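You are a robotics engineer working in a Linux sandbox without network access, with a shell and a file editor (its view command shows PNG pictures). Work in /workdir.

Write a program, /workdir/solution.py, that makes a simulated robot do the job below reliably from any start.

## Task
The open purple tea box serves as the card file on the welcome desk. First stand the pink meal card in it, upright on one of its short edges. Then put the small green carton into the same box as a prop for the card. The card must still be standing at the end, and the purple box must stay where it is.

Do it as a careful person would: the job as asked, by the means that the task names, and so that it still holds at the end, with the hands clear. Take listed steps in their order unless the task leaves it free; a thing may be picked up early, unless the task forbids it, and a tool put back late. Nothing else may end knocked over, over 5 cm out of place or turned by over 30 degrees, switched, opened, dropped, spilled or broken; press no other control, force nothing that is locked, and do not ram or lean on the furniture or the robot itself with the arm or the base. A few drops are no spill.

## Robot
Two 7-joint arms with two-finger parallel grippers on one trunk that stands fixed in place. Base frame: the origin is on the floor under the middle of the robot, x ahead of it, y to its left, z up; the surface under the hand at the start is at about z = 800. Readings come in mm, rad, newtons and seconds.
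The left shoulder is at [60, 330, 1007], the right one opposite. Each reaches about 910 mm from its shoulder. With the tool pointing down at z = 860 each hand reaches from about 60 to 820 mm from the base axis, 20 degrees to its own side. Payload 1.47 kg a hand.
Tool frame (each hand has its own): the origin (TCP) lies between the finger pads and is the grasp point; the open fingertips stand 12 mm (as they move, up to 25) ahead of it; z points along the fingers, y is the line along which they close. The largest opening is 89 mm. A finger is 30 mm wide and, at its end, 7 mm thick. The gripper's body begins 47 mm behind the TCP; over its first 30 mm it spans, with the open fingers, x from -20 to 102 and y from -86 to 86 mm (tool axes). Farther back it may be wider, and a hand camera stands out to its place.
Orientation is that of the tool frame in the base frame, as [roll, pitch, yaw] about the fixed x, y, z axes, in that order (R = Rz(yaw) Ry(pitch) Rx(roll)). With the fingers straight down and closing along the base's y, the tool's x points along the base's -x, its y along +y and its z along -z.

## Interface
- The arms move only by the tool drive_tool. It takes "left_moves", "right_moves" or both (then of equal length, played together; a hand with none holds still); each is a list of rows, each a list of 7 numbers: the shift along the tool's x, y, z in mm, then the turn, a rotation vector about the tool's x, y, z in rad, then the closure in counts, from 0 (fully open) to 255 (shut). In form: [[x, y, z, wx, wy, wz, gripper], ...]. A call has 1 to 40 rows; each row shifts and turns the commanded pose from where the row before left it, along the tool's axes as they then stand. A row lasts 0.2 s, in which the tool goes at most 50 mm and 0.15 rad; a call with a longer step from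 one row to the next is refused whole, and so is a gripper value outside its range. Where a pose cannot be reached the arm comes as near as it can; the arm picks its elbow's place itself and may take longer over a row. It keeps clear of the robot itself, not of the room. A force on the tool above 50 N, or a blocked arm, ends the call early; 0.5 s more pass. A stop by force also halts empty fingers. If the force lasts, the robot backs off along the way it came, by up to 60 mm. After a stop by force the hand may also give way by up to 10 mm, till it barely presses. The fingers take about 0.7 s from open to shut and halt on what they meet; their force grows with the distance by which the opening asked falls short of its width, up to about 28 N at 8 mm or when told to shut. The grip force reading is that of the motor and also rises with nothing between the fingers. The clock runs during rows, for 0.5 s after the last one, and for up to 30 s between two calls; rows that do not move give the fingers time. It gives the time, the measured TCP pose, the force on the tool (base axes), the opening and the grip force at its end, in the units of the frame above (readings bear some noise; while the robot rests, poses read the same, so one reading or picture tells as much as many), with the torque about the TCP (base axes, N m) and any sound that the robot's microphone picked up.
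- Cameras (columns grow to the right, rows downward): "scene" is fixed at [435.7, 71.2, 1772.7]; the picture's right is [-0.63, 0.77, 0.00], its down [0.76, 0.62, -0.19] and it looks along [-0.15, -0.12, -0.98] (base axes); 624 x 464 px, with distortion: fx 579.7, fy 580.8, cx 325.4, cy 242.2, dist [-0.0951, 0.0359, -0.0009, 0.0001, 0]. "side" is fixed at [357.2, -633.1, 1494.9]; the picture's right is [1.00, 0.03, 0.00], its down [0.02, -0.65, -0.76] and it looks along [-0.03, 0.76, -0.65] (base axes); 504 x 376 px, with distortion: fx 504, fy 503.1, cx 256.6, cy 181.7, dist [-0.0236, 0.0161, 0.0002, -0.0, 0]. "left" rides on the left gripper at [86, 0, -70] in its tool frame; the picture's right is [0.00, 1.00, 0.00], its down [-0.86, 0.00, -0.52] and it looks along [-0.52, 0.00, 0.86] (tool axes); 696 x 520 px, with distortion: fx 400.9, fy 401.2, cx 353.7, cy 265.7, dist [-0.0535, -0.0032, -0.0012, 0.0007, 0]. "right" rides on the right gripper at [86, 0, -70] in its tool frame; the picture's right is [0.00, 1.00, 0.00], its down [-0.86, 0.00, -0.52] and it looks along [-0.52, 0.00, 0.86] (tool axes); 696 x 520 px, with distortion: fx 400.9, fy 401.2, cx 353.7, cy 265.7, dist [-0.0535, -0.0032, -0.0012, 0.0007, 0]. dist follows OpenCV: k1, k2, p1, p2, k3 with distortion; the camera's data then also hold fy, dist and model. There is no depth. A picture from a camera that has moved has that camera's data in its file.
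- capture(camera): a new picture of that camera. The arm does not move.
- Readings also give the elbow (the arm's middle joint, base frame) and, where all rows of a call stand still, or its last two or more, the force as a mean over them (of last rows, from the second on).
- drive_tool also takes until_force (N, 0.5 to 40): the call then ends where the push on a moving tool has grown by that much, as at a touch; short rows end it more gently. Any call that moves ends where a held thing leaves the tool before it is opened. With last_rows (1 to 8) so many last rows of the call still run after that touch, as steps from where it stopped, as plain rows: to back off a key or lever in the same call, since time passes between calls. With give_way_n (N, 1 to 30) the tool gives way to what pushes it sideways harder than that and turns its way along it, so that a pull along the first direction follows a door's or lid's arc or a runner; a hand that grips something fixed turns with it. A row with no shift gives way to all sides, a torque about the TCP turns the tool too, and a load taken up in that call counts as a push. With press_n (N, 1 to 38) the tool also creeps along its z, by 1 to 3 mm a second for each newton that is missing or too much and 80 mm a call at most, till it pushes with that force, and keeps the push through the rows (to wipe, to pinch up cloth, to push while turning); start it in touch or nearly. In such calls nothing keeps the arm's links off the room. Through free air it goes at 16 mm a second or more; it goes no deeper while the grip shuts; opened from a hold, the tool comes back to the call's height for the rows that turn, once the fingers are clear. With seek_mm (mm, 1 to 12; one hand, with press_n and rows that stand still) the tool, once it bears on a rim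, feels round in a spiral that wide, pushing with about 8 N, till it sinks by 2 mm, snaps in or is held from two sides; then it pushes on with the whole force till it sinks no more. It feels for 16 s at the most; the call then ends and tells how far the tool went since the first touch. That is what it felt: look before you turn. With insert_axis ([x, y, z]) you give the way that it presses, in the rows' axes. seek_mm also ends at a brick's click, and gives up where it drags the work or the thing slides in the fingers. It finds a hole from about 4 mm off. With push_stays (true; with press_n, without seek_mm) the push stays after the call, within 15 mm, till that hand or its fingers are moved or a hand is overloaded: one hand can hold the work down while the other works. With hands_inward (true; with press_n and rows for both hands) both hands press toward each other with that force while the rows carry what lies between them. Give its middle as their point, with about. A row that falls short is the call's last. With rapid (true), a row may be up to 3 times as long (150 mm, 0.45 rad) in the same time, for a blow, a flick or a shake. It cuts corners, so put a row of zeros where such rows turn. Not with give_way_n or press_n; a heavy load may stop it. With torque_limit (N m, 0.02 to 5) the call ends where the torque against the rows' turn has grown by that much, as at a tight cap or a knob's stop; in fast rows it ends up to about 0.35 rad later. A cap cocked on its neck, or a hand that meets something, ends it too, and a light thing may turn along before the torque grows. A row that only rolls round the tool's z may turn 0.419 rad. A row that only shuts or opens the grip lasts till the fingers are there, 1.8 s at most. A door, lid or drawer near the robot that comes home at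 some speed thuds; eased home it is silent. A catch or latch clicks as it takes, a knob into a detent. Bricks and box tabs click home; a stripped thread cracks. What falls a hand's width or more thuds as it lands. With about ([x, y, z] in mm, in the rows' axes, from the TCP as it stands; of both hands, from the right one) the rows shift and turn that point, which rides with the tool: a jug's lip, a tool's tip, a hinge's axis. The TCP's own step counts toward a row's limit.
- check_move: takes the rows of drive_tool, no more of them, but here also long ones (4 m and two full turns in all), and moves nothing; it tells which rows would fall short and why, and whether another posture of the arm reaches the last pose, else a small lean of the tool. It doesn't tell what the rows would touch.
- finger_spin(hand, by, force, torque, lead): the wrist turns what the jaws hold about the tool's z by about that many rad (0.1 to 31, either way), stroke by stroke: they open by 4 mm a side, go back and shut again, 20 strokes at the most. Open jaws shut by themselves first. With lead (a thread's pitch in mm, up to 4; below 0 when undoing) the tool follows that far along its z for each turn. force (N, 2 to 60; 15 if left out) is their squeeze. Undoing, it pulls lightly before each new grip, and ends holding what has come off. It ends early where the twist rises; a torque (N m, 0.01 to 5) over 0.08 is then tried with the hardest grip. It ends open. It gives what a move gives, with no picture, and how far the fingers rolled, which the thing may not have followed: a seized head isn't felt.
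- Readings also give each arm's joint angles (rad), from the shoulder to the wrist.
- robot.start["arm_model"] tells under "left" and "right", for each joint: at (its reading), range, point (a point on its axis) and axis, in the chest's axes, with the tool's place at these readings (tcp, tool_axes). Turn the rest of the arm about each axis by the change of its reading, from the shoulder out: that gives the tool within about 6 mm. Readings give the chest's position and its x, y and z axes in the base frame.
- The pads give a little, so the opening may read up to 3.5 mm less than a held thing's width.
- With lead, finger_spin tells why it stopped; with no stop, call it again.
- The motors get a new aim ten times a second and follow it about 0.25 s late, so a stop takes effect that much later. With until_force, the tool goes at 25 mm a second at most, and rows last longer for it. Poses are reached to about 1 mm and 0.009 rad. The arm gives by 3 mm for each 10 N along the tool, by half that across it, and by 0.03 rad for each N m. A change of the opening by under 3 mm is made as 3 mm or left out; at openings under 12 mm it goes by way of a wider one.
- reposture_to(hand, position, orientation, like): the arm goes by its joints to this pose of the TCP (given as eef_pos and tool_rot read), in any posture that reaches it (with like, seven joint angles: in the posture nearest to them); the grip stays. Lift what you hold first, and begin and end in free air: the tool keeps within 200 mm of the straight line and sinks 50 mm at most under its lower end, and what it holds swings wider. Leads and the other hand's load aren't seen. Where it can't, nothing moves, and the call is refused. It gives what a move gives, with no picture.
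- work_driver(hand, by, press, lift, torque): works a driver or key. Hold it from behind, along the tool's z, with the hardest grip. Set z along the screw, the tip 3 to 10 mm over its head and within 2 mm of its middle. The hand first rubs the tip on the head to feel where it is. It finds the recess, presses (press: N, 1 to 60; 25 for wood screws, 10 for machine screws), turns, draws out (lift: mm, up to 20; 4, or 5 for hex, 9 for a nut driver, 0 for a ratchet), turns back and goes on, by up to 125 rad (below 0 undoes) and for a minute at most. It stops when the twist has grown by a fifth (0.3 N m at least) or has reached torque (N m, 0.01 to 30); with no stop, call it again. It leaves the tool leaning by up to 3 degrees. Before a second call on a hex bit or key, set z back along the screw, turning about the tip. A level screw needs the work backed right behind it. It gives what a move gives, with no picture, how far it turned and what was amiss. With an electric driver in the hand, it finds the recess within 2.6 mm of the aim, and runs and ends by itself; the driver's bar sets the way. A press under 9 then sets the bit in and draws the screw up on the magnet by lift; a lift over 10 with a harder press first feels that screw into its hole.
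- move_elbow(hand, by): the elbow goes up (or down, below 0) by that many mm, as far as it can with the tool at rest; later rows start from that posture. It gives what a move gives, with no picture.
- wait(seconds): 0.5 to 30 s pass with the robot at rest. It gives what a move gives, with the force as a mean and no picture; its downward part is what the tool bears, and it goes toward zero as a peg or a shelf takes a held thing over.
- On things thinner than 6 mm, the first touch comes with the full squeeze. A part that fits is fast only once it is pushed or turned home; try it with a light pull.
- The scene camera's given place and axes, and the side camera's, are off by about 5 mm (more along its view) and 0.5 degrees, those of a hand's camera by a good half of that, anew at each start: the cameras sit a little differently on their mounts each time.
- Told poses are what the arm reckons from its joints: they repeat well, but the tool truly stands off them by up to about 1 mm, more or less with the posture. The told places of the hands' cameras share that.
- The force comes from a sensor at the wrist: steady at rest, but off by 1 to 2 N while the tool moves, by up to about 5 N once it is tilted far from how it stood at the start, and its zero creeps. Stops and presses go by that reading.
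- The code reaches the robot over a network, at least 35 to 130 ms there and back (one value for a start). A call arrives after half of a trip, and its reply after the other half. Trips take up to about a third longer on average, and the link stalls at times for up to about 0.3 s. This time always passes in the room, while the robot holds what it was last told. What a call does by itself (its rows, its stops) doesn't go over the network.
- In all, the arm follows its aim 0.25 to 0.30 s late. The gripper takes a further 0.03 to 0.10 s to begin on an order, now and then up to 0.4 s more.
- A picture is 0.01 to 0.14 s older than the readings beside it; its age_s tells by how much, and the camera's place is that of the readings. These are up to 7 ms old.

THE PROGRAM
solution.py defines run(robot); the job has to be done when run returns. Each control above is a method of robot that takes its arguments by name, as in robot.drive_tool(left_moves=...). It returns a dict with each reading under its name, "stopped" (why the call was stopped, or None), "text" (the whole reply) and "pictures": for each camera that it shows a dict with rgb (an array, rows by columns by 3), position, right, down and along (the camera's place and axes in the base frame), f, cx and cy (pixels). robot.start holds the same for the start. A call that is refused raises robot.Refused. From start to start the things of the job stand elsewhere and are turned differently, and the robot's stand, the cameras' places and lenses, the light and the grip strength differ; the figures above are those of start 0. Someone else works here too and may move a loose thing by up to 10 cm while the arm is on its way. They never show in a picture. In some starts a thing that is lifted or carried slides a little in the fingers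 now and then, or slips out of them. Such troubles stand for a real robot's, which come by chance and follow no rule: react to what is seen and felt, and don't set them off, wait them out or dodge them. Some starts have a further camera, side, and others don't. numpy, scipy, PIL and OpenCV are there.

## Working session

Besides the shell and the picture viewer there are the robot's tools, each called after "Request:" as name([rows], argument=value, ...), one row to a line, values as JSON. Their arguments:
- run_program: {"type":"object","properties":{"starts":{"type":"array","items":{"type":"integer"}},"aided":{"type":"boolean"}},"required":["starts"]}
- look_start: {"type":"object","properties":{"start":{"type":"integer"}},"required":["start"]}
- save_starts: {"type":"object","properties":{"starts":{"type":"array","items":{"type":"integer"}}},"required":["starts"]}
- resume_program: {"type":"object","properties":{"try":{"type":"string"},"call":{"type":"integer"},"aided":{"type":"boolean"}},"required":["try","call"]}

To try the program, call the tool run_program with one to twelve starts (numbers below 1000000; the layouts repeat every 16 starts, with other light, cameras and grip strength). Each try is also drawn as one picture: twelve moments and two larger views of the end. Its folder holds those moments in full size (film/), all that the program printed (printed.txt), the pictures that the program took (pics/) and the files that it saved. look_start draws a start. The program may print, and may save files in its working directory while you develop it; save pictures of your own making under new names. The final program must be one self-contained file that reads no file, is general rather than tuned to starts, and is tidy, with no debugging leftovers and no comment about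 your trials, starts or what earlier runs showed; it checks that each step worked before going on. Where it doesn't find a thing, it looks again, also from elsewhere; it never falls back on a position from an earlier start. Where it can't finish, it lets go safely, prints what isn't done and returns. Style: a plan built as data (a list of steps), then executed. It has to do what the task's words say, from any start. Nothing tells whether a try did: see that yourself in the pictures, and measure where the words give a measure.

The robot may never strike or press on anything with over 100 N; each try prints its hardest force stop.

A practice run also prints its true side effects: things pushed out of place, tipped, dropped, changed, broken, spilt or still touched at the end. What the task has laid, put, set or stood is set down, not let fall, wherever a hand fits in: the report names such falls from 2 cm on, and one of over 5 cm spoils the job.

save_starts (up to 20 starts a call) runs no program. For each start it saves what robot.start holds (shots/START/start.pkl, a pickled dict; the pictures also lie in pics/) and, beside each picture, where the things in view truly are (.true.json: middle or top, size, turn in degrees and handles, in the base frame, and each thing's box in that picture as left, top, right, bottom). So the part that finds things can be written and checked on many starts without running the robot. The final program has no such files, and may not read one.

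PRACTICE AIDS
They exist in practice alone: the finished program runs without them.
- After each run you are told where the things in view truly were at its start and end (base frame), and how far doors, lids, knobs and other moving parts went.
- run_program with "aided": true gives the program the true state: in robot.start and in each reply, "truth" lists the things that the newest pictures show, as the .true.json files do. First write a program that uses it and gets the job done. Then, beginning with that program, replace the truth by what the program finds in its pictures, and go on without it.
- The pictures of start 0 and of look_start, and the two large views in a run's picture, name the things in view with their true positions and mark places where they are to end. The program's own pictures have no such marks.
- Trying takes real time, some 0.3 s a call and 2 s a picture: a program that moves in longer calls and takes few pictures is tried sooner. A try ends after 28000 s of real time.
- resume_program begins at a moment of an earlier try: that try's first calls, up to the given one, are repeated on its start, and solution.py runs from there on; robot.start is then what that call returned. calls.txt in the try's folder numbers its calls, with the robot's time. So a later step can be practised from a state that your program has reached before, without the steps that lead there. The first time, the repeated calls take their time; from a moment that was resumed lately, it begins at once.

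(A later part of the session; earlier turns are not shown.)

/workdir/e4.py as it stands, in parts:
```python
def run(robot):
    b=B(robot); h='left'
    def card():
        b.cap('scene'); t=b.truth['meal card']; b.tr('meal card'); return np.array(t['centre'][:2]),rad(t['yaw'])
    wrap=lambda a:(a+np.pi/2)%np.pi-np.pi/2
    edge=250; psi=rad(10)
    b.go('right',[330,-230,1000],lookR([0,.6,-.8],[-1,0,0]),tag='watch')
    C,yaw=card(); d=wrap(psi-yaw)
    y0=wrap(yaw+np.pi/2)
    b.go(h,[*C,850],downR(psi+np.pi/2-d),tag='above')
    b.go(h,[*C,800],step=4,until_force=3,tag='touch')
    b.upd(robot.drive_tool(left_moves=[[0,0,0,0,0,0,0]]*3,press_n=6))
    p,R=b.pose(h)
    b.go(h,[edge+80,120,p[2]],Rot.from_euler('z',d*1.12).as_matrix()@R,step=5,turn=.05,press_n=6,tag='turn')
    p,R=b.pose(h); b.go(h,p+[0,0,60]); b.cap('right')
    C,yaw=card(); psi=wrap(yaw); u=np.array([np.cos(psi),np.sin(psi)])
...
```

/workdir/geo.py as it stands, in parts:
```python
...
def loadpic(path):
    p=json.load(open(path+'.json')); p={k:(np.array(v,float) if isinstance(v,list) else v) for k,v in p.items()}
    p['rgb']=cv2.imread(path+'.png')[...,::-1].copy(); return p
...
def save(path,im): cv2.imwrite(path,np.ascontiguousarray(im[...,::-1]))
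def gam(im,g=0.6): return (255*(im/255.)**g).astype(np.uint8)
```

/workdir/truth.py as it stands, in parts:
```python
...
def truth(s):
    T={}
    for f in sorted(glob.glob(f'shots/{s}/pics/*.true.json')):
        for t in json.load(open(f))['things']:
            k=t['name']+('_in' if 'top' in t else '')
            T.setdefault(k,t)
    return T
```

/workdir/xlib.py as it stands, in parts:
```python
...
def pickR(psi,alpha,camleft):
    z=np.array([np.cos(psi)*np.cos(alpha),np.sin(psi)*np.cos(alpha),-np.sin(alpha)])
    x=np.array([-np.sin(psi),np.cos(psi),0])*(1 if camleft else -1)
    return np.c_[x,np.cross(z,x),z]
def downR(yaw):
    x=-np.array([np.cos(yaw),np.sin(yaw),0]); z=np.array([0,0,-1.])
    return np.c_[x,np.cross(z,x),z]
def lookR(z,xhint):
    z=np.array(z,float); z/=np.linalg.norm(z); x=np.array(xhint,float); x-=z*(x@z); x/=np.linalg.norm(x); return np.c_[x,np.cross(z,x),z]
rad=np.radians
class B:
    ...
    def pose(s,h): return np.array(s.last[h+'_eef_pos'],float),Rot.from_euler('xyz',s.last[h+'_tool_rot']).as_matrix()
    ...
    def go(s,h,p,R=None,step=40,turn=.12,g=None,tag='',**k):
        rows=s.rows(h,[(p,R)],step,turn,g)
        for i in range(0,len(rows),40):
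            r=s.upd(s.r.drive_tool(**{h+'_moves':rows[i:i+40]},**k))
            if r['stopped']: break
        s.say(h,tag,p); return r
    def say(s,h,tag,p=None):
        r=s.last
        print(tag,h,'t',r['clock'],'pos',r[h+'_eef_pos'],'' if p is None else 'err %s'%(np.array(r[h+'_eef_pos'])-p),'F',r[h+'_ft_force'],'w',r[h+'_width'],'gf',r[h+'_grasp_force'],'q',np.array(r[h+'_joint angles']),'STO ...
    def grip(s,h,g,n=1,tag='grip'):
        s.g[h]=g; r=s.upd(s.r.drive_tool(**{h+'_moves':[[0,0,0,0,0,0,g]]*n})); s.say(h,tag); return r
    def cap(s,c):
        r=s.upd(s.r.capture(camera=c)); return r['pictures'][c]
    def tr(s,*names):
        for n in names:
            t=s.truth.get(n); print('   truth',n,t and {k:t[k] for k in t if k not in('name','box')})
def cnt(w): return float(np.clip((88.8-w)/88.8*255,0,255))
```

```bash
cd /workdir; sed "s/'size.*'yaw/'yaw/" runs/006_start0/printed.txt | cut -c1-190 | head -20; ls runs/006_start0/pics/*.png | xargs -n1 basename | tr '\n' ' '
```

```text
watch right t 1.9 pos [330.1, -230.0, 999.5] err [ 0.1  0.  -0.5] F [0.0, -0.4, 0.1] w 88.8 gf 0.0 q [ 0.91 -1.1  -0.83  2.69 -0.13  1.11 -2.76] 
   truth meal card {'centre': [316.0, 28.0, 801.0], 'yaw': -72.0, 'tilt': 0, 'foot_top_z': [800.0, 802.0]}
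above left t 4.5 pos [314.9, 28.3, 848.7] err [-1.1  0.3 -1.3] F [0.1, 0.0, 0.2] w 88.8 gf 0.0 q [ 0.97 -0.06 -0.1   2.48 -0.01  0.72 -1.95] 
touch left t 7.4 pos [316.2, 28.7, 814.7] err [ 0.2  0.7 14.7] F [-0.2, -0.2, 1.1] w 88.8 gf 0.1 q [ 0.96  0.03 -0.1   2.51  0.01  0.6  -1.97] STOP stopped in row 11 (left hand): the force o
turn left t 15.9 pos [330.7, 119.1, 814.4] err [ 0.7 -0.9 -0.1] F [-0.8, -1.0, 6.2] w 89.2 gf 0.3 q [ 0.78 -0.13 -0.13  2.69 -0.03  0.58 -0.55] 
 left t 17.0 pos [329.5, 120.9, 870.9] err [-1.2  1.8 -3.5] F [-0.3, -0.4, -0.2] w 88.8 gf 0.0 q [ 0.77 -0.29 -0.11  2.64 -0.04  0.79 -0.53] 
   truth meal card {'centre': [336.0, 113.0, 801.0], 'yaw': 10.0, 'tilt': 0, 'foot_top_z': [800.0, 802.0]}
above left t 21.0 pos [351.9, 114.9, 850.4] err [ 1.13 -0.7   0.4 ] F [-0.1, -0.2, 0.0] w 24.8 gf 0.0 q [ 0.95 -0.17 -0.32  2.59 -0.08  0.72 -2.28] 
touch left t 23.2 pos [350.6, 116.0, 827.4] err [-0.17  0.4  17.4 ] F [-0.7, 0.1, 0.7] w 24.8 gf 0.0 q [ 0.95 -0.12 -0.32  2.61 -0.06  0.64 -2.29] STOP stopped in row 8 (left hand): the forc
slide left t 28.0 pos [285.6, 100.8, 827.1] err [ 2.67 -0.75  0.1 ] F [3.7, 0.7, 8.8] w 25.2 gf 0.7 q [ 0.99 -0.25 -0.21  2.75 -0.09  0.63 -2.11] 
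 left t 29.1 pos [282.5, 101.9, 883.2] err [-3.1  1.1 -3.9] F [0.0, -0.2, -0.3] w 24.8 gf 0.0 q [ 0.98 -0.41 -0.19  2.69 -0.09  0.86 -2.1 ] 
   truth meal card {'centre': [271.0, 98.0, 801.0], 'yaw': 10.0, 'tilt': 0, 'foot_top_z': [800.0, 802.0]}
pre left t 33.2 pos [185.3, 83.5, 896.7] err [15.53  3.35 -3.08] F [0.4, 0.3, -0.2] w 35.9 gf 0.0 q [ 1.28 -0.03  0.57  2.62 -0.88  1.53 -1.89] 
pre2 left t 34.1 pos [184.5, 83.2, 893.8] err [14.73  3.05 84.02] F [-0.1, 0.4, -0.2] w 35.9 gf 0.2 q [ 1.28 -0.02  0.57  2.62 -0.88  1.53 -1.88] 
in left t 38.7 pos [215.0, 88.2, 808.9] err [ 0.91  0.24 -0.88] F [-0.2, 0.0, 0.3] w 35.9 gf 0.0 q [ 1.23  0.3   0.48  2.6  -1.1   1.45 -1.63] 
   truth meal card {'centre': [45.0, 193.0, 47.0], 'yaw': 150.0, 'tilt': 180, 'foot_top_z': [46.0, 48.0]}
raise left t 40.5 pos [214.7, 88.3, 824.8] err [0.61 0.34 0.02] F [-0.3, 0.4, -0.2] w 15.9 gf 0.0 q [ 1.23  0.23  0.5   2.62 -1.07  1.45 -1.68] 
   truth meal card {'centre': [45.0, 193.0, 47.0], 'yaw': 150.0, 'tilt': 180, 'foot_top_z': [46.0, 48.0]}
grip left t 42.1 pos [214.6, 88.1, 824.7]  F [-0.2, 0.3, 0.0] w 0.0 gf 22.4 q [ 1.23  0.23  0.5   2.62 -1.07  1.45 -1.68] 
   truth meal card {'centre': [45.0, 193.0, 47.0], 'yaw': 150.0, 'tilt': 180, 'foot_top_z': [46.0, 48.0]}
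000_left.png 000_right.png 000_scene.png 000_side.png 002_scene.png 010_right.png 011_scene.png 019_right.png 020_scene.png 023_right.png 024_left.png 027_right.png 028_left.png 029_scene.png 031_right.png 032_scene.png 034_right.png 035_scene.png 037_scene.png 039_right.png 040_scene.png 042_right.png 043_left.png 044_scene.png 047_right.png 048_left.png 049_scene.png 
```

```bash
cd /workdir; sed -n 15,22p runs/006_start0/calls.txt | tr '\n' ';'; cat > e5.py <<'E'
def run(robot):
    b=B(robot); h='left'
    C=np.array([271,98.]); psi=rad(10); u=np.array([np.cos(psi),np.sin(psi),0])
    al=rad(12); R=pickR(psi,al,True); z=R[:,2]
    far=np.array([*C,801])+u*63.5
    final=far-z*(127-28+25); low=final-[0,0,17]
    rows=b.rows(h,[(low-u*45+[0,0,90],R),(low-u*45,None)],g=cnt(36))
    print(len(rows),robot.check_move(left_moves=rows)['text'][:900])
    print(robot.check_move(left_moves=rows).keys())
    for y in (-40,30,100,170):
      for ps in (-10,10,30,45):
        out=[]
        for al in (10,18,26):
            R=pickR(rad(ps),rad(al),True); u=np.array([np.cos(rad(ps)),np.sin(rad(ps)),0])
            low=np.array([215,y,810])
            rows=b.rows(h,[([280,y,950],downR(0)),(low-u*40+[0,0,70],R),(low-u*40,None),(low,None)],step=60,turn=.2,g=cnt(36))
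            t=robot.check_move(left_moves=rows)['text']
            out.append('ok' if 'every' in t else t[t.find('(')+1:][:70].replace('the arm would','')+'/%d'%len(rows))
        print(y,ps,out)
E
cat xlib.py e5.py > solution.py
```

```text
15 29.2 s capture;16 29.4 s capture;17 33.2 s drive_tool;18 34.1 s drive_tool;19 34.2 s capture;20 34.4 s capture;21 38.7 s drive_tool;22 38.8 s capture;
```

Request:
resume_program(try="006_start0", call=17, aided=true)

```text
start 0: the program ran to its end; ended at 39 s after 50 calls; force stops 0; side effects: none; picture: runs/007_start0/film.png
truly, at the start (base frame, mm): meal card middle [316.0, 28.0, 801.0], turned -72.0 degrees; tea box top [531.0, 0.0, 803.0], turned 35.0 degrees; stock cube box middle [459.0, -173.0, 836.0], turned -44.0 degrees; tea box middle [531.0, 0.0, 839.0], turned 35.0 degrees; rubber stamp middle [492.0, 180.0, 839.0], turned -90.0 degrees; ticket tray middle [312.0, -380.0, 810.0], turned -90.0 degrees; coin middle [370.0, 350.0, 805.0], turned 90.0 degrees; guest counter count button middle [690.0, -178.0, 863.0], slid to -0.0 (shut 0.0, open 4.0); guest counter reset button middle [690.0, -136.0, 863.0], slid to -0.0 (shut 0.0, open 4.0); sanitiser pump middle [714.0, 40.0, 964.0], slid to -0.0 (shut 0.0, open 13.0); coin middle [370.0, 400.0, 805.0], turned 90.0 degrees; coin dish middle [370.0, 400.0, 804.0], turned -90.0 degrees; meal ticket printer print button middle [628.0, -405.0, 888.0], slid to -0.0 (shut 0.0, open 4.0)
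truly, at the end (base frame, mm): meal card middle [271.0, 98.0, 801.0], turned 10.0 degrees; tea box top [531.0, 0.0, 803.0], turned 35.0 degrees; stock cube box middle [459.0, -173.0, 836.0], turned -44.0 degrees; tea box middle [531.0, 0.0, 839.0], turned 35.0 degrees; ticket tray middle [312.0, -380.0, 810.0], turned -90.0 degrees; rubber stamp middle [492.0, 180.0, 839.0], turned -90.0 degrees; coin middle [370.0, 350.0, 805.0], turned 90.0 degrees; meal ticket printer print button middle [628.0, -405.0, 888.0], slid to -0.0 (shut 0.0, open 4.0); coin middle [370.0, 400.0, 805.0], turned 90.0 degrees; coin dish middle [370.0, 400.0, 804.0], turned -90.0 degrees; guest counter count button middle [690.0, -178.0, 863.0], slid to -0.0 (shut 0.0, open 4.0); guest counter reset button middle [690.0, -136.0, 863.0], slid to -0.0 (shut 0.0, open 4.0); top welcome desk drawer middle [462.0, 200.0, 625.0], slid to 0.0 (shut 0.0, open 468.0); coin middle [370.0, 450.0, 805.0], turned 90.0 degrees; meal ticket printer lid middle [716.0, -380.0, 892.0], turned to -0.0 degrees (shut 0.0, open 100.0)
truly, parts that move: guest counter count button slides from 0 (shut) to 4 (open) mm: -0 at the start, -0 to -0 on the way, -0 at the end; guest counter reset button slides from 0 (shut) to 4 (open) mm: -0 at the start, -0 to -0 on the way, -0 at the end; sanitiser pump slides from 0 (shut) to 13 (open) mm: -0 at the start, -0 to -0 on the way, -0 at the end; meal ticket printer print button slides from 0 (shut) to 4 (open) mm: -0 at the start, -0 to -0 on the way, -0 at the end; meal ticket printer lid turns from 0 (shut) to 100 (open) degrees: -0 at the start, -0 to -0 on the way, -0 at the end; top welcome desk drawer slides from 0 (shut) to 468 (open) mm: 0 at the start, 0 to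 0 on the way, 0 at the end
6 left hand would fall short: row 1, 2, 3, 4, 5, 6 (row 1: the arm would meet the robot's body; short by 5.0 mm and 0.087 rad; no clear posture reaches the last pose from here; it does with the tool turned by [-0.052, -0.017, -0.262] rad about the base axes)
dict_keys(['stopped', 'text', 'left hand would fall short', 'truth', 'pictures'])
-40 -10 ["row 18:  meet the robot's body; short by 9.0 mm and 0.14 /22", "row 18:  meet the robot's body; short by 5.0 mm and 0.07 /22", "row 18:  meet the robot's body; short by 7.0 mm and 0.122/21"]
-40 10 ["row 18:  meet the robot's body; short by 5.0 mm and 0.07 /21", 'ok', 'ok']
-40 30 ['row 15:  meet the other arm; short by 4.0 mm and 0.052 ra/20', 'row 15:  meet the other arm; short by 6.0 mm and 0.087 ra/19', 'ok']
-40 45 ['row 14:  meet the other arm; short by 7.0 mm and 0.087 ra/19', 'row 15:  meet the other arm; short by 15.0 mm and 0.175 r/19', 'row 14:  meet the other arm; short by 4.0 mm and 0.052 ra/18']
30 -10 ["row 18:  meet the robot's body; short by 11.0 mm and 0.17/22", 'ok', 'ok']
30 10 ["row 17:  meet the robot's body; short by 3.0 mm and 0.052/21", "row 18:  meet the robot's body; short by 11.0 mm and 0.15/21", "row 17:  meet the robot's body; short by 6.0 mm and 0.07 /20"]
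30 30 ['ok', 'ok', 'ok']
30 45 ['ok', 'ok', 'ok']
100 -10 ['ok', 'ok', 'ok']
100 10 ["row 18:  meet the robot's body; short by 14.0 mm and 0.19/21", "row 18:  meet the robot's body; short by 7.0 mm and 0.105/21", 'ok']
100 30 ['ok', 'ok', 'ok']
100 45 ['ok', 'ok', 'ok']
170 -10 ["row 19:  meet the robot's body; short by 7.0 mm and 0.122/22", "row 20:  meet the robot's body; short by 28.0 mm and 0.0 /22", "row 18:  meet the robot's body; short by 4.0 mm and 0.052/21"]
170 10 ['ok', 'ok', 'ok']
170 30 ['ok', 'ok', 'ok']
170 45 ['ok', 'ok', 'ok']
```

```bash
cd /workdir; python3 - <<'E'
s=open('xlib.py').read()
s=s.replace("s.say(h,tag,p); return r","s.say(h,tag,p)\n        if not k and np.linalg.norm(s.pose(h)[0]-p)>8: raise RuntimeError('short')\n        return r")
s=s.replace("print('   truth',n,t and {k:t[k] for k in t if k not in('name','box')})","print('   truth',n,t and [t.get(k) for k in('centre','yaw','tilt','foot_top_z')])")
s=s.replace(",'q',np.array(r[h+'_joint angles']),'STOP '+str(r['stopped'])",",'STOP '+str(r['stopped'])[:70]")
open('xlib.py','w').write(s)
s=open('e4.py').read()
s=s.replace("psi=rad(10)","psi=rad(27)").replace("63.5-42","63.5-45").replace("u*45","u*40").replace("[0,0,90]","[0,0,70]").replace("[330,-230,1000],lookR([0,.6,-.8]","[380,-260,960],lookR([-.1,.75,-.65]")
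open('e4.py','w').write(s)
E
cat xlib.py e4.py > solution.py
```

```text
(no output)
```

Request:
run_program(starts=[0], aided=true)

```text
start 0: the program crashed; ended at 6 s after 3 calls; force stops 0; side effects: none; picture: runs/008_start0/film.png
truly, at the start (base frame, mm): meal card middle [316.0, 28.0, 801.0], turned -72.0 degrees; tea box top [531.0, 0.0, 803.0], turned 35.0 degrees; stock cube box middle [459.0, -173.0, 836.0], turned -44.0 degrees; tea box middle [531.0, 0.0, 839.0], turned 35.0 degrees; rubber stamp middle [492.0, 180.0, 839.0], turned -90.0 degrees; ticket tray middle [312.0, -380.0, 810.0], turned -90.0 degrees; coin middle [370.0, 350.0, 805.0], turned 90.0 degrees; guest counter count button middle [690.0, -178.0, 863.0], slid to -0.0 (shut 0.0, open 4.0); guest counter reset button middle [690.0, -136.0, 863.0], slid to -0.0 (shut 0.0, open 4.0); sanitiser pump middle [714.0, 40.0, 964.0], slid to -0.0 (shut 0.0, open 13.0); coin middle [370.0, 400.0, 805.0], turned 90.0 degrees; coin dish middle [370.0, 400.0, 804.0], turned -90.0 degrees; meal ticket printer print button middle [628.0, -405.0, 888.0], slid to -0.0 (shut 0.0, open 4.0)
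truly, at the end (base frame, mm): meal card middle [316.0, 28.0, 801.0], turned -72.0 degrees; tea box top [531.0, 0.0, 803.0], turned 35.0 degrees; stock cube box middle [459.0, -173.0, 836.0], turned -44.0 degrees; tea box middle [531.0, 0.0, 839.0], turned 35.0 degrees; ticket tray middle [312.0, -380.0, 810.0], turned -90.0 degrees; rubber stamp middle [492.0, 180.0, 839.0], turned -90.0 degrees; meal ticket printer print button middle [628.0, -405.0, 888.0], slid to -0.0 (shut 0.0, open 4.0); coin middle [370.0, 350.0, 805.0], turned 90.0 degrees; guest counter count button middle [690.0, -178.0, 863.0], slid to -0.0 (shut 0.0, open 4.0); guest counter reset button middle [690.0, -136.0, 863.0], slid to -0.0 (shut 0.0, open 4.0); meal ticket printer lid middle [716.0, -380.0, 892.0], turned to -0.0 degrees (shut 0.0, open 100.0); coin middle [370.0, 400.0, 805.0], turned 90.0 degrees; coin dish middle [370.0, 400.0, 804.0], turned -90.0 degrees; top welcome desk drawer middle [462.0, 200.0, 625.0], slid to 0.0 (shut 0.0, open 468.0); sanitiser pump middle [714.0, 40.0, 964.0], slid to -0.0 (shut 0.0, open 13.0); coin middle [370.0, 450.0, 805.0], turned 90.0 degrees
truly, parts that move: guest counter count button slides from 0 (shut) to 4 (open) mm: -0 at the start, -0 to -0 on the way, -0 at the end; guest counter reset button slides from 0 (shut) to 4 (open) mm: -0 at the start, -0 to -0 on the way, -0 at the end; sanitiser pump slides from 0 (shut) to 13 (open) mm: -0 at the start, -0 to -0 on the way, -0 at the end; meal ticket printer print button slides from 0 (shut) to 4 (open) mm: -0 at the start, -0 to -0 on the way, -0 at the end; meal ticket printer lid turns from 0 (shut) to 100 (open) degrees: -0 at the start, -0 to -0 on the way, -0 at the end; top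 welcome desk drawer slides from 0 (shut) to 468 (open) mm: 0 at the start, 0 to 0 on the way, 0 at the end
watch right t 2.3 pos [380.3, -260.4, 959.4] err [ 0.3 -0.4 -0.6] F [0.6, -0.4, -0.2] w 88.8 gf 0.0 
   truth meal card [[316.0, 28.0, 801.0], -72.0, 0, [800.0, 802.0]]
above left t 6.4 pos [329.0, 73.2, 959.1] err [ 13.   45.2 109.1] F [0.1, 0.1, 0.0] w 88.8 gf 0.0 
Traceback (most recent call last):
  File "solution.py", line 63, in run
    b.go(h,[*C,850],downR(psi+np.pi/2-d),tag='above')
    ~~~~^^^^^^^^^^^^^^^^^^^^^^^^^^^^^^^^^^^^^^^^^^^^^
  File "solution.py", line 41, in go
    if not k and np.linalg.norm(s.pose(h)[0]-p)>8: raise RuntimeError('short')
                                                   ^^^^^^^^^^^^^^^^^^^^^^^^^^^
RuntimeError: short
```

```bash
cd /workdir; sed -n 12,20p runs/008_start0/printed.txt | cut -c1-150; ls runs/008_start0/pics/*.png | xargs -n1 basename | tr '\n' ' '
```

```text
  File "solution.py", line 41, in go
    if not k and np.linalg.norm(s.pose(h)[0]-p)>8: raise RuntimeError('short')
                                                   ^^^^^^^^^^^^^^^^^^^^^^^^^^^
RuntimeError: short
000_left.png 000_right.png 000_scene.png 000_side.png 002_scene.png 
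```

```bash
cd /workdir; sed -i 's/d=wrap(psi-yaw)/d=(psi-yaw)%np.pi/' e4.py; cat xlib.py e4.py > solution.py
```

```text
(no output)
```

Request:
run_program(starts=[0], aided=true)

```text
start 0: the program ran to its end; ended at 59 s after 43 calls; force stops 0; side effects: meal card is still touched; picture: runs/009_start0/film.png
truly, at the start (base frame, mm): meal card middle [316.0, 28.0, 801.0], turned -72.0 degrees; tea box top [531.0, 0.0, 803.0], turned 35.0 degrees; stock cube box middle [459.0, -173.0, 836.0], turned -44.0 degrees; tea box middle [531.0, 0.0, 839.0], turned 35.0 degrees; rubber stamp middle [492.0, 180.0, 839.0], turned -90.0 degrees; ticket tray middle [312.0, -380.0, 810.0], turned -90.0 degrees; coin middle [370.0, 350.0, 805.0], turned 90.0 degrees; guest counter count button middle [690.0, -178.0, 863.0], slid to -0.0 (shut 0.0, open 4.0); guest counter reset button middle [690.0, -136.0, 863.0], slid to -0.0 (shut 0.0, open 4.0); sanitiser pump middle [714.0, 40.0, 964.0], slid to -0.0 (shut 0.0, open 13.0); coin middle [370.0, 400.0, 805.0], turned 90.0 degrees; coin dish middle [370.0, 400.0, 804.0], turned -90.0 degrees; meal ticket printer print button middle [628.0, -405.0, 888.0], slid to -0.0 (shut 0.0, open 4.0)
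truly, at the end (base frame, mm): meal card middle [530.0, 0.0, 867.0], turned 168.0 degrees; tea box top [531.0, 0.0, 803.0], turned 35.0 degrees; stock cube box middle [459.0, -173.0, 836.0], turned -44.0 degrees; tea box middle [531.0, 0.0, 839.0], turned 35.0 degrees; sanitiser pump middle [714.0, 40.0, 964.0], slid to -0.0 (shut 0.0, open 13.0); ticket tray middle [312.0, -380.0, 810.0], turned -90.0 degrees; rubber stamp middle [492.0, 180.0, 839.0], turned -90.0 degrees; sanitiser bottle middle [730.0, 40.0, 869.0], turned -90.0 degrees; guest counter reset button middle [690.0, -136.0, 863.0], slid to -0.0 (shut 0.0, open 4.0); guest counter count button middle [690.0, -178.0, 863.0], slid to -0.0 (shut 0.0, open 4.0); meal ticket printer print button middle [628.0, -405.0, 888.0], slid to -0.0 (shut 0.0, open 4.0); meal ticket printer lid middle [716.0, -380.0, 892.0], turned to -0.0 degrees (shut 0.0, open 100.0); ticket roll middle [710.0, 340.0, 829.0], turned 90.0 degrees; coin middle [370.0, 350.0, 805.0], turned 90.0 degrees; coin middle [370.0, 400.0, 805.0], turned 90.0 degrees; coin dish middle [370.0, 400.0, 804.0], turned -90.0 degrees
truly, parts that move: guest counter count button slides from 0 (shut) to 4 (open) mm: -0 at the start, -0 to -0 on the way, -0 at the end; guest counter reset button slides from 0 (shut) to 4 (open) mm: -0 at the start, -0 to -0 on the way, -0 at the end; sanitiser pump slides from 0 (shut) to 13 (open) mm: -0 at the start, -0 to -0 on the way, -0 at the end; meal ticket printer print button slides from 0 (shut) to 4 (open) mm: -0 at the start, -0 to -0 on the way, -0 at the end; meal ticket printer lid turns from 0 (shut) to 100 (open) degrees: -0 at the start, -0 to -0 on the way, -0 at the end; top welcome desk drawer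 slides from 0 (shut) to 468 (open) mm: 0 at the start, 0 to 0 on the way, 0 at the end
.5] F [-0.2, 0.1, 0.1] w 88.8 gf 0.0 
touch left t 7.9 pos [314.7, 28.7, 815.5] err [-1.3  0.7 15.5] F [0.1, -0.3, 0.7] w 88.8 gf 0.1 STOP stopped in row 11 (left hand): the force on the tool changed by as muc
turn left t 17.6 pos [330.7, 119.5, 814.2] err [ 0.7 -0.5 -0.3] F [-0.6, -1.2, 5.9] w 89.2 gf 0.9 
 left t 18.7 pos [329.4, 121.7, 871.3] err [-1.3  2.2 -2.9] F [-0.2, -0.3, 0.2] w 88.8 gf 0.0 
   truth meal card [[336.0, 113.0, 801.0], 26.0, 0, [800.0, 802.0]]
above left t 22.6 pos [349.8, 118.9, 850.0] err [ 0.32 -0.68  0.  ] F [-0.5, -0.2, 0.2] w 24.8 gf 0.0 
touch left t 24.9 pos [349.2, 119.7, 827.4] err [-0.28  0.12 17.4 ] F [-0.2, 0.3, 0.8] w 24.8 gf 0.0 STOP stopped in row 8 (left hand): the force on the tool changed by as much
slide left t 29.9 pos [278.9, 102.8, 827.1] err [ 1.74 -1.75 -0.2 ] F [2.8, 0.5, 6.2] w 25.2 gf 0.2 
 left t 31.1 pos [276.8, 104.7, 882.8] err [-2.1  1.9 -4.3] F [-0.2, 0.0, 0.0] w 24.8 gf 0.0 
   truth meal card [[266.0, 97.0, 801.0], 26.0, 0, [800.0, 802.0]]
pre left t 36.2 pos [178.3, 53.0, 880.2] err [ 0.19 -1.13  0.42] F [0.0, 0.2, -0.2] w 35.9 gf 0.0 
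pre2 left t 37.3 pos [177.3, 54.8, 809.4] err [-0.81  0.67 -0.38] F [-0.6, -0.2, 0.3] w 35.9 gf 0.2 
in left t 39.9 pos [214.3, 71.4, 810.0] err [ 0.24 -0.27  0.22] F [-0.4, 0.5, 0.3] w 35.9 gf 0.0 
   truth meal card [[266.0, 97.0, 801.0], 26.0, 0, [800.0, 802.0]]
raise left t 41.8 pos [214.1, 71.1, 824.9] err [ 0.04 -0.57  0.12] F [0.2, 0.4, 0.1] w 15.9 gf 0.1 
   truth meal card [[267.0, 97.0, 809.0], 26.0, 8, [798.0, 819.0]]
grip left t 43.3 pos [214.1, 71.1, 824.9]  F [0.3, 0.4, 0.2] w 2.2 gf 24.2 
   truth meal card [[268.0, 98.0, 813.0], 26.0, 12, [798.0, 827.0]]
lift left t 45.5 pos [214.0, 72.1, 926.7] err [-0.06  0.43 -0.08] F [0.0, 0.2, -0.2] w 2.2 gf 24.3 
   truth meal card [[267.0, 99.0, 914.0], 26.0, 12, [900.0, 928.0]]
down left t 49.4 pos [331.0, 99.4, 1059.6] err [ 1.  -0.6 -0.4] F [-0.5, 0.2, 0.1] w 2.2 gf 24.1 
   truth meal card [[330.0, 100.0, 999.0], 162.0, 90, [935.0, 1062.0]]
over left t 51.7 pos [531.4, 1.0, 1039.6] err [ 0.4  1.  -0.4] F [-0.1, 0.0, -0.7] w 2.2 gf 24.5 
   truth meal card [[531.0, 1.0, 978.0], -139.0, 90, [915.0, 1042.0]]
floor left t 58.9 pos [530.8, -0.1, 927.7] err [-0.2 -0.1 12.7] F [0.0, -0.1, 0.6] w 2.2 gf 24.8 STOP stopped in row 31 (left hand): the force on the tool changed by as muc
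   truth meal card [[530.0, 0.0, 867.0], 168.0, 90, [803.0, 930.0]]
   truth tea box [[531.0, 0.0, 839.0], 35.0, 0, [800.0, 878.0]]
```

```bash
cd /workdir; ls runs/009_start0/pics/*.png | xargs -n1 basename | tr '\n' ' '; tail -9 runs/009_start0/calls.txt | tr '\n' ';'; python3 -c "
from geo import *
a=[cv2.resize(gam(loadpic('runs/009_start0/pics/'+n)['rgb'],.75),(556,416),interpolation=cv2.INTER_AREA) for n in ['024_left','027_right','042_right','043_left','047_right','048_left']]
save('/tmp/o.png',np.vstack([np.hstack(a[:3]),np.hstack(a[3:])]))
"
```

```text
000_left.png 000_right.png 000_scene.png 000_side.png 002_scene.png 010_right.png 011_scene.png 019_right.png 020_scene.png 024_right.png 025_left.png 027_right.png 028_left.png 029_scene.png 031_right.png 032_scene.png 034_right.png 035_scene.png 037_scene.png 039_right.png 040_scene.png 042_right.png 043_left.png 044_scene.png 047_right.png 048_left.png 049_scene.png 35 49.7 s capture;36 51.7 s drive_tool;37 51.8 s capture;38 52.0 s capture;39 52.1 s capture;40 58.9 s drive_tool;41 59.0 s capture;42 59.2 s capture;43 59.3 s capture;Traceback (most recent call last):
  File "<string>", line 3, in <module>
    a=[cv2.resize(gam(loadpic('runs/009_start0/pics/'+n)['rgb'],.75),(556,416),interpolation=cv2.INTER_AREA) for n in ['024_left','027_right','042_right','043_left','047_right','048_left']]
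                      ~~~~~~~^^^^^^^^^^^^^^^^^^^^^^^^^^^
  File "/workdir/geo.py", line 4, in loadpic
    p=json.load(open(path+'.json')); p={k:(np.array(v,float) if isinstance(v,list) else v) for k,v in p.items()}
                ~~~~^^^^^^^^^^^^^^
FileNotFoundError: [Errno 2] No such file or directory: 'runs/009_start0/pics/024_left.json'
```

View /tmp/o.png

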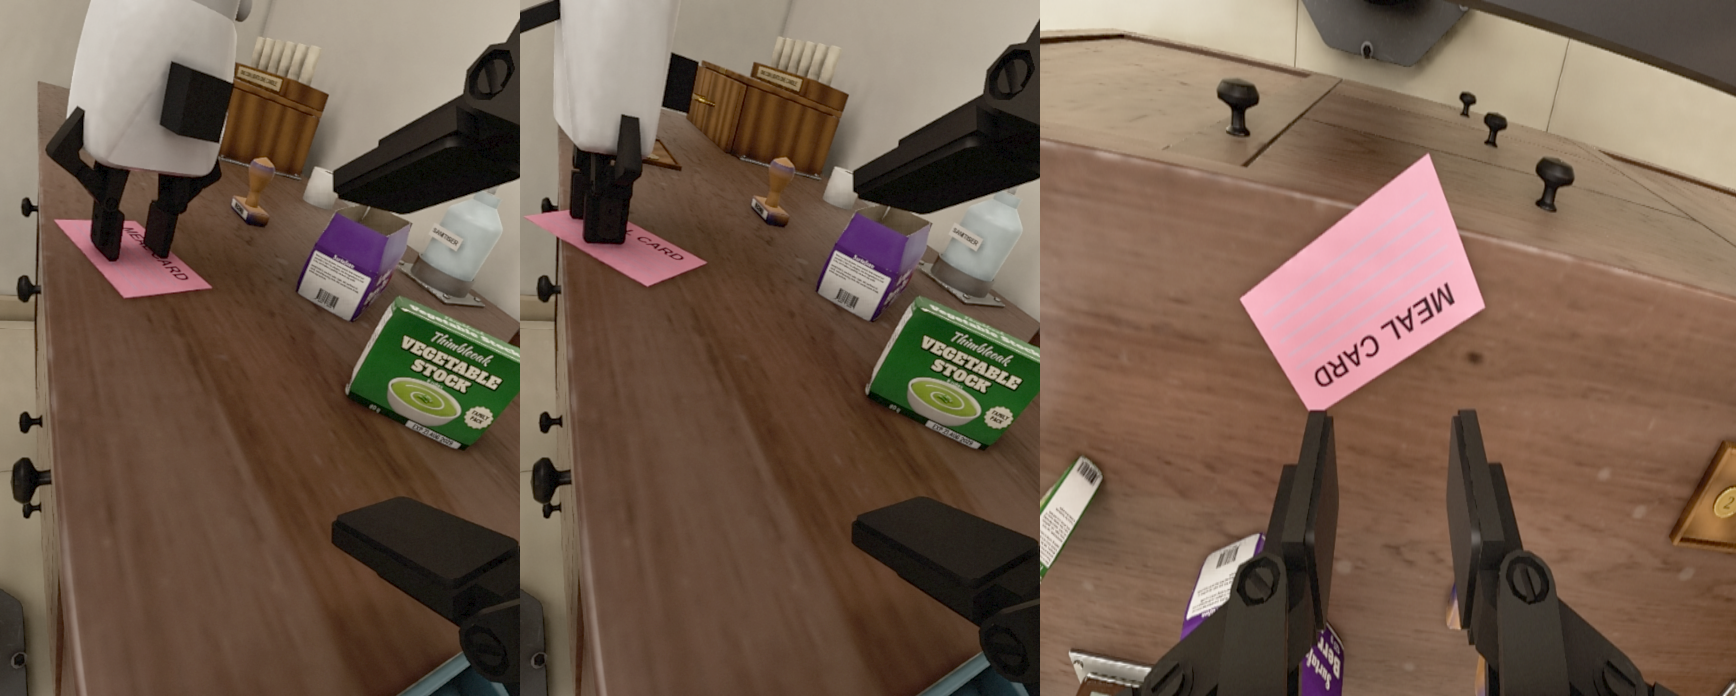

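```bash
cd /workdir; python3 -c "
from geo import *
a=[cv2.resize(gam(loadpic('runs/009_start0/pics/'+n)['rgb'],.75),(500,374),interpolation=cv2.INTER_AREA) for n in ['025_left','027_right','042_right','043_left','047_right','048_left']]
save('/tmp/o2.png',np.vstack([np.hstack(a[:3]),np.hstack(a[3:])]))
"
```

```text
(no output)
```

View /tmp/o2.png

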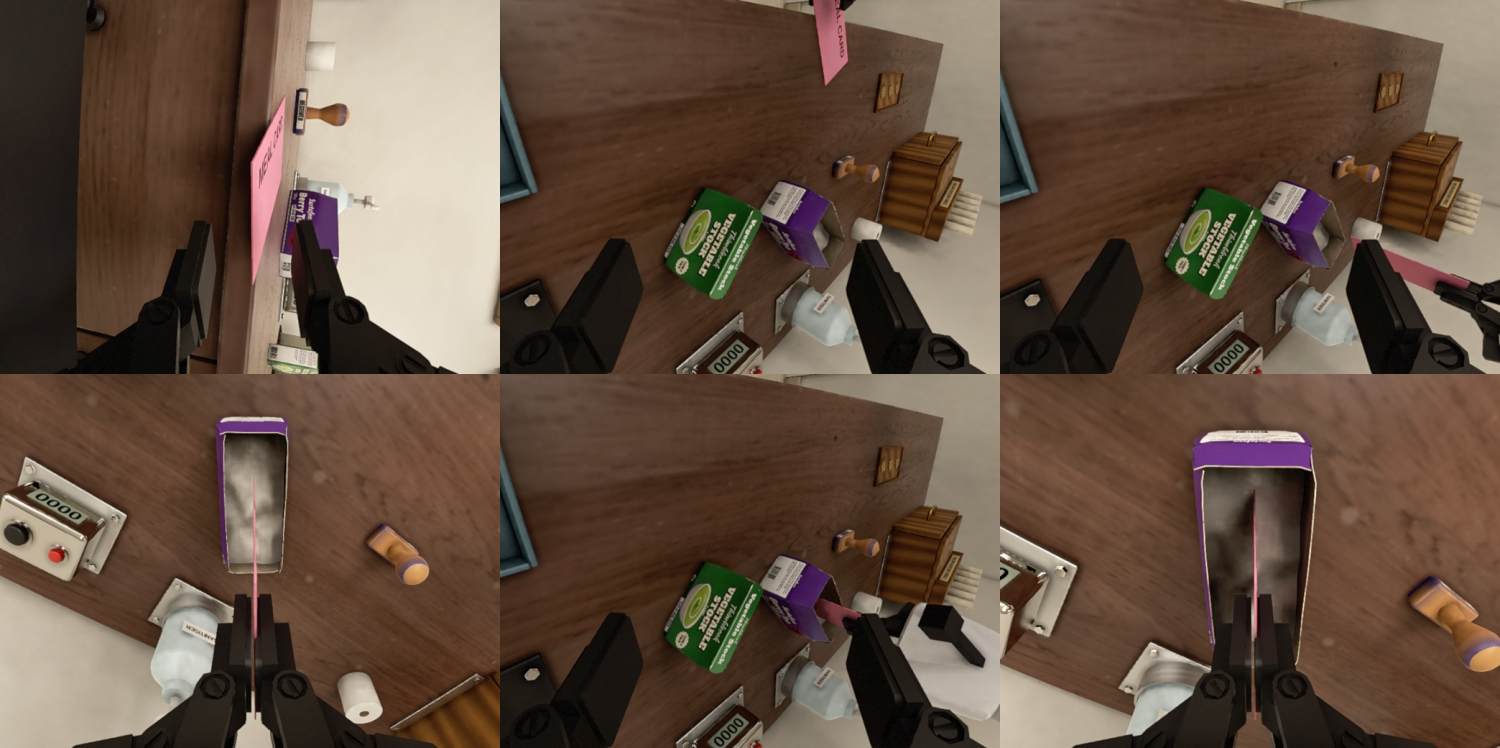

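```bash
cd /workdir; cat > e6.py <<'E'
def run(robot):
    b=B(robot); h='left'; b.g[h]=255
    import io,contextlib
    def quiet(*a,**k):
        with contextlib.redirect_stdout(io.StringIO()): b.go(*a,**k)
    def box():
        b.cap('left'); t=b.truth['tea box']; return np.array(t['centre'][:2]),rad(t['yaw'])
    p,R=b.pose(h)
    for name,ax,vals,dz in (('v+',1,range(20,32,2),3),('v-',-1,range(20,32,2),3),('u+',2,range(19,31,2),3),('u-',-2,range(19,31,2),3)):
        C,y=box(); u=np.array([np.cos(y),np.sin(y)]); v=np.array([-u[1],u[0]])
        d={1:v,-1:-v,2:u,-2:-u}[ax]
        quiet(h,[*C,p[2]+dz],downR(y),step=5)
        out=[]
        for s in vals:
            quiet(h,[*(C+d*s),p[2]+dz],step=2)
            C2,y2=box(); out.append((s,round(float((b.pose(h)[0][:2]-C)@d),1),round(float((C2-C)@d),1),b.truth['tea box']['tilt'],float(np.hypot(*b.last['left_ft_force'][:2]).round(1))))
        print(name,out)
E
cat xlib.py e6.py > solution.py
```

```text
(no output)
```

Request:
resume_program(try="009_start0", call=40, aided=true)

```text
start 0: the program ran to its end; ended at 100 s after 56 calls; force stops 0; side effects: meal card is still touched; picture: runs/010_start0/film.png
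truly, at the start (base frame, mm): meal card middle [316.0, 28.0, 801.0], turned -72.0 degrees; tea box top [531.0, 0.0, 803.0], turned 35.0 degrees; stock cube box middle [459.0, -173.0, 836.0], turned -44.0 degrees; tea box middle [531.0, 0.0, 839.0], turned 35.0 degrees; rubber stamp middle [492.0, 180.0, 839.0], turned -90.0 degrees; ticket tray middle [312.0, -380.0, 810.0], turned -90.0 degrees; coin middle [370.0, 350.0, 805.0], turned 90.0 degrees; guest counter count button middle [690.0, -178.0, 863.0], slid to -0.0 (shut 0.0, open 4.0); guest counter reset button middle [690.0, -136.0, 863.0], slid to -0.0 (shut 0.0, open 4.0); sanitiser pump middle [714.0, 40.0, 964.0], slid to -0.0 (shut 0.0, open 13.0); coin middle [370.0, 400.0, 805.0], turned 90.0 degrees; coin dish middle [370.0, 400.0, 804.0], turned -90.0 degrees; meal ticket printer print button middle [628.0, -405.0, 888.0], slid to -0.0 (shut 0.0, open 4.0)
truly, at the end (base frame, mm): meal card middle [512.0, -13.0, 870.0], turned -179.0 degrees; tea box top [532.0, 1.0, 803.0], turned 35.0 degrees; stock cube box middle [459.0, -173.0, 836.0], turned -44.0 degrees; tea box middle [532.0, 1.0, 839.0], turned 35.0 degrees; ticket tray middle [312.0, -380.0, 810.0], turned -90.0 degrees; sanitiser pump middle [714.0, 40.0, 964.0], slid to -0.0 (shut 0.0, open 13.0); rubber stamp middle [492.0, 180.0, 839.0], turned -90.0 degrees; guest counter reset button middle [690.0, -136.0, 863.0], slid to -0.0 (shut 0.0, open 4.0); sanitiser bottle middle [730.0, 40.0, 869.0], turned -90.0 degrees; guest counter count button middle [690.0, -178.0, 863.0], slid to -0.0 (shut 0.0, open 4.0); meal ticket printer print button middle [628.0, -405.0, 888.0], slid to -0.0 (shut 0.0, open 4.0); meal ticket printer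 lid middle [716.0, -380.0, 892.0], turned to -0.0 degrees (shut 0.0, open 100.0); coin middle [370.0, 350.0, 805.0], turned 90.0 degrees; ticket roll middle [710.0, 340.0, 829.0], turned 90.0 degrees
truly, parts that move: guest counter count button slides from 0 (shut) to 4 (open) mm: -0 at the start, -0 to -0 on the way, -0 at the end; guest counter reset button slides from 0 (shut) to 4 (open) mm: -0 at the start, -0 to -0 on the way, -0 at the end; sanitiser pump slides from 0 (shut) to 13 (open) mm: -0 at the start, -0 to -0 on the way, -0 at the end; meal ticket printer print button slides from 0 (shut) to 4 (open) mm: -0 at the start, -0 to -0 on the way, -0 at the end; meal ticket printer lid turns from 0 (shut) to 100 (open) degrees: -0 at the start, -0 to -0 on the way, -0 at the end; top welcome desk drawer slides from 0 (shut) to 468 (open) mm: 0 at the start, 0 to 0 on the way, 0 at the end
v+ [(20, 20.8, 0.0, 0, 0.3), (22, 21.8, 0.0, 0, 0.3), (24, 24.1, 0.0, 0, 0.4), (26, 26.1, 0.0, 0, 0.5), (28, 27.2, 0.8, 0, 0.2), (30, 30.1, 3.6, 0, 0.1)]
v- [(20, 19.6, 0.0, 0, 0.3), (22, 22.0, 0.0, 0, 0.4), (24, 24.2, 0.0, 0, 0.5), (26, 25.5, 0.0, 0, 0.2), (28, 28.6, 2.8, 0, 1.1), (30, 29.7, 2.8, 0, 1.1)]
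u+ [(19, 19.4, 0.0, 0, 0.6), (21, 20.4, 0.0, 0, 0.6), (23, 22.8, 0.8, 0, 0.7), (25, 24.9, 3.0, 0, 0.6), (27, 27.5, 5.8, 0, 0.6), (29, 28.7, 6.6, 0, 0.7)]
u- [(19, 19.6, 0.0, 0, 0.2), (21, 20.8, 0.0, 0, 0.1), (23, 23.2, 0.0, 0, 0.2), (25, 24.6, 1.6, 0, 0.7), (27, 27.2, 4.4, 0, 0.2), (29, 29.4, 5.8, 0, 0.1)]
```

```bash
cd /workdir; cat > e7.py <<'E'
def run(robot):
    b=B(robot); h='left'; b.g[h]=255
    import io,contextlib
    def quiet(*a,**k):
        with contextlib.redirect_stdout(io.StringIO()): return b.go(*a,**k)
    def box():
        b.cap('left'); t=b.truth['tea box']; y=rad(t['yaw']); u=np.array([np.cos(y),np.sin(y),0]); return np.array([*t['centre'][:2],0]),y,u,np.array([-u[1],u[0],0])
    Z=np.array([0,0,1.])
    p,R=b.pose(h); L=p[2]-803
    C,y,u,v=box()
    quiet(h,C+Z*(p[2]+3),step=3)
    th=rad(6); R=lookR(-Z*np.cos(th)-v*np.sin(th),-u); foot=C+u*15+v*16+Z*803
    quiet(h,foot+Z*3-R[:,2]*L,R,step=3,turn=.02)
    b.go(h,foot-Z*4-R[:,2]*L,step=1,until_force=1.5,tag='floor'); box(); b.tr('meal card','tea box')
    b.grip(h,cnt(20),2); box(); b.tr('meal card','tea box')
    quiet(h,b.pose(h)[0]-R[:,2]*60,step=10); box(); b.tr('meal card','tea box')
    quiet(h,C+Z*1000,downR(y)); b.cap('left')
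    quiet(h,C-u*40+Z*960,g=cnt(24))
    sg=1
    for d in (3,3,8,8,12,12,16,16,20,20,26,26):
        C,y,u,v=box()
        quiet(h,C-u*40+Z*max(b.pose(h)[0][2],878+25.4-d),downR(y),step=4)
        quiet(h,C-u*40+Z*(878+25.4-d),step=4)
        quiet(h,C-u*40+v*sg*13+Z*(878+25.4-d),step=2)
        C2,y2,u2,v2=box(); p=b.pose(h)[0]
        print('depth',d,'sg',sg,'z',p[2],'w',b.last['left_width'],'contact v',round(float((p-C2)@v2),1),'u',round(float((p-C2)@u2),1),'moved',(C2-C)[:2],round(np.degrees(y2-y)),b.truth['tea box']['tilt'],b.truth['meal card']['tilt']); sg=-sg
E
cat xlib.py e7.py > solution.py
```

```text
(no output)
```

Request:
resume_program(try="009_start0", call=40, aided=true)

```text
start 0: the program ran to its end; ended at 126 s after 72 calls; force stops 0; side effects: none; picture: runs/011_start0/film.png
truly, at the start (base frame, mm): meal card middle [316.0, 28.0, 801.0], turned -72.0 degrees; tea box top [531.0, 0.0, 803.0], turned 35.0 degrees; stock cube box middle [459.0, -173.0, 836.0], turned -44.0 degrees; tea box middle [531.0, 0.0, 839.0], turned 35.0 degrees; rubber stamp middle [492.0, 180.0, 839.0], turned -90.0 degrees; ticket tray middle [312.0, -380.0, 810.0], turned -90.0 degrees; coin middle [370.0, 350.0, 805.0], turned 90.0 degrees; guest counter count button middle [690.0, -178.0, 863.0], slid to -0.0 (shut 0.0, open 4.0); guest counter reset button middle [690.0, -136.0, 863.0], slid to -0.0 (shut 0.0, open 4.0); sanitiser pump middle [714.0, 40.0, 964.0], slid to -0.0 (shut 0.0, open 13.0); coin middle [370.0, 400.0, 805.0], turned 90.0 degrees; coin dish middle [370.0, 400.0, 804.0], turned -90.0 degrees; meal ticket printer print button middle [628.0, -405.0, 888.0], slid to -0.0 (shut 0.0, open 4.0)
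truly, at the end (base frame, mm): meal card middle [519.0, 0.0, 854.0], turned -54.0 degrees; tea box top [510.0, -17.0, 803.0], turned 36.0 degrees; stock cube box middle [459.0, -173.0, 836.0], turned -44.0 degrees; tea box middle [510.0, -17.0, 839.0], turned 36.0 degrees; ticket tray middle [312.0, -380.0, 810.0], turned -90.0 degrees; rubber stamp middle [492.0, 180.0, 839.0], turned -90.0 degrees; guest counter reset button middle [690.0, -136.0, 863.0], slid to -0.0 (shut 0.0, open 4.0); guest counter count button middle [690.0, -178.0, 863.0], slid to -0.0 (shut 0.0, open 4.0); sanitiser pump middle [714.0, 40.0, 964.0], slid to -0.0 (shut 0.0, open 13.0); sanitiser bottle middle [730.0, 40.0, 869.0], turned -90.0 degrees; meal ticket printer print button middle [628.0, -405.0, 888.0], slid to -0.0 (shut 0.0, open 4.0); meal ticket printer lid middle [716.0, -380.0, 892.0], turned to -0.0 degrees (shut 0.0, open 100.0); coin middle [370.0, 350.0, 805.0], turned 90.0 degrees; ticket roll middle [710.0, 340.0, 829.0], turned 90.0 degrees
truly, parts that move: guest counter count button slides from 0 (shut) to 4 (open) mm: -0 at the start, -0 to -0 on the way, -0 at the end; guest counter reset button slides from 0 (shut) to 4 (open) mm: -0 at the start, -0 to -0 on the way, -0 at the end; sanitiser pump slides from 0 (shut) to 13 (open) mm: -0 at the start, -0 to -0 on the way, -0 at the end; meal ticket printer print button slides from 0 (shut) to 4 (open) mm: -0 at the start, -0 to -0 on the way, -0 at the end; meal ticket printer lid turns from 0 (shut) to 100 (open) degrees: -0 at the start, -0 to -0 on the way, -0 at the end
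floor left t 65.0 pos [526.7, 32.1, 927.3] err [ 0.07 -0.29  4.28] F [-0.4, -0.2, 0.1] w 2.2 gf 24.4 STOP stopped in row 7 (left hand): the force on the tool changed by as much
   truth meal card [[530.0, 27.0, 866.0], -57.0, 96, [803.0, 930.0]]
   truth tea box [[531.0, 0.0, 839.0], 35.0, 0, [800.0, 878.0]]
grip left t 66.4 pos [526.8, 32.1, 927.3]  F [-0.7, -0.1, 0.0] w 20.0 gf 0.0 
   truth meal card [[528.0, 28.0, 866.0], -55.0, 98, [803.0, 929.0]]
   truth tea box [[531.0, 0.0, 839.0], 35.0, 0, [800.0, 878.0]]
   truth meal card [[528.0, 28.0, 866.0], -55.0, 98, [803.0, 929.0]]
   truth tea box [[531.0, 0.0, 839.0], 35.0, 0, [800.0, 878.0]]
depth 3 sg 1 z 902.3 w 23.7 contact v 8.9 u -39.6 moved [-2.  2.] -1 0 99
depth 3 sg -1 z 901.2 w 24.1 contact v -8.2 u -38.9 moved [ 1. -3.] 2 0 99
depth 8 sg 1 z 895.8 w 24.1 contact v 7.8 u -38.8 moved [-4.  2.] -3 0 99
depth 8 sg -1 z 895.2 w 23.7 contact v -8.5 u -40.3 moved [ 2. -3.] 1 1 99
depth 12 sg 1 z 891.6 w 24.1 contact v 0.5 u -38.1 moved [-7.  6.] -5 0 101
depth 12 sg -1 z 891.7 w 24.1 contact v -1.0 u -37.4 moved [ 3. -9.] 5 0 104
depth 16 sg 1 z 887.6 w 24.1 contact v 1.2 u -37.5 moved [-7.  5.] -5 0 106
depth 16 sg -1 z 887.7 w 24.1 contact v -1.3 u -36.9 moved [ 2. -9.] 5 0 119
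depth 20 sg 1 z 883.4 w 24.1 contact v 1.2 u -38.0 moved [-7.  6.] -5 0 127
depth 20 sg -1 z 884.3 w 24.1 contact v -1.2 u -38.3 moved [ 2. -9.] 5 0 127
depth 26 sg 1 z 877.5 w 24.1 contact v 1.1 u -38.1 moved [-6.  5.] -5 0 127
depth 26 sg -1 z 878.2 w 24.1 contact v -0.4 u -38.0 moved [ 2. -9.] 6 0 127
```

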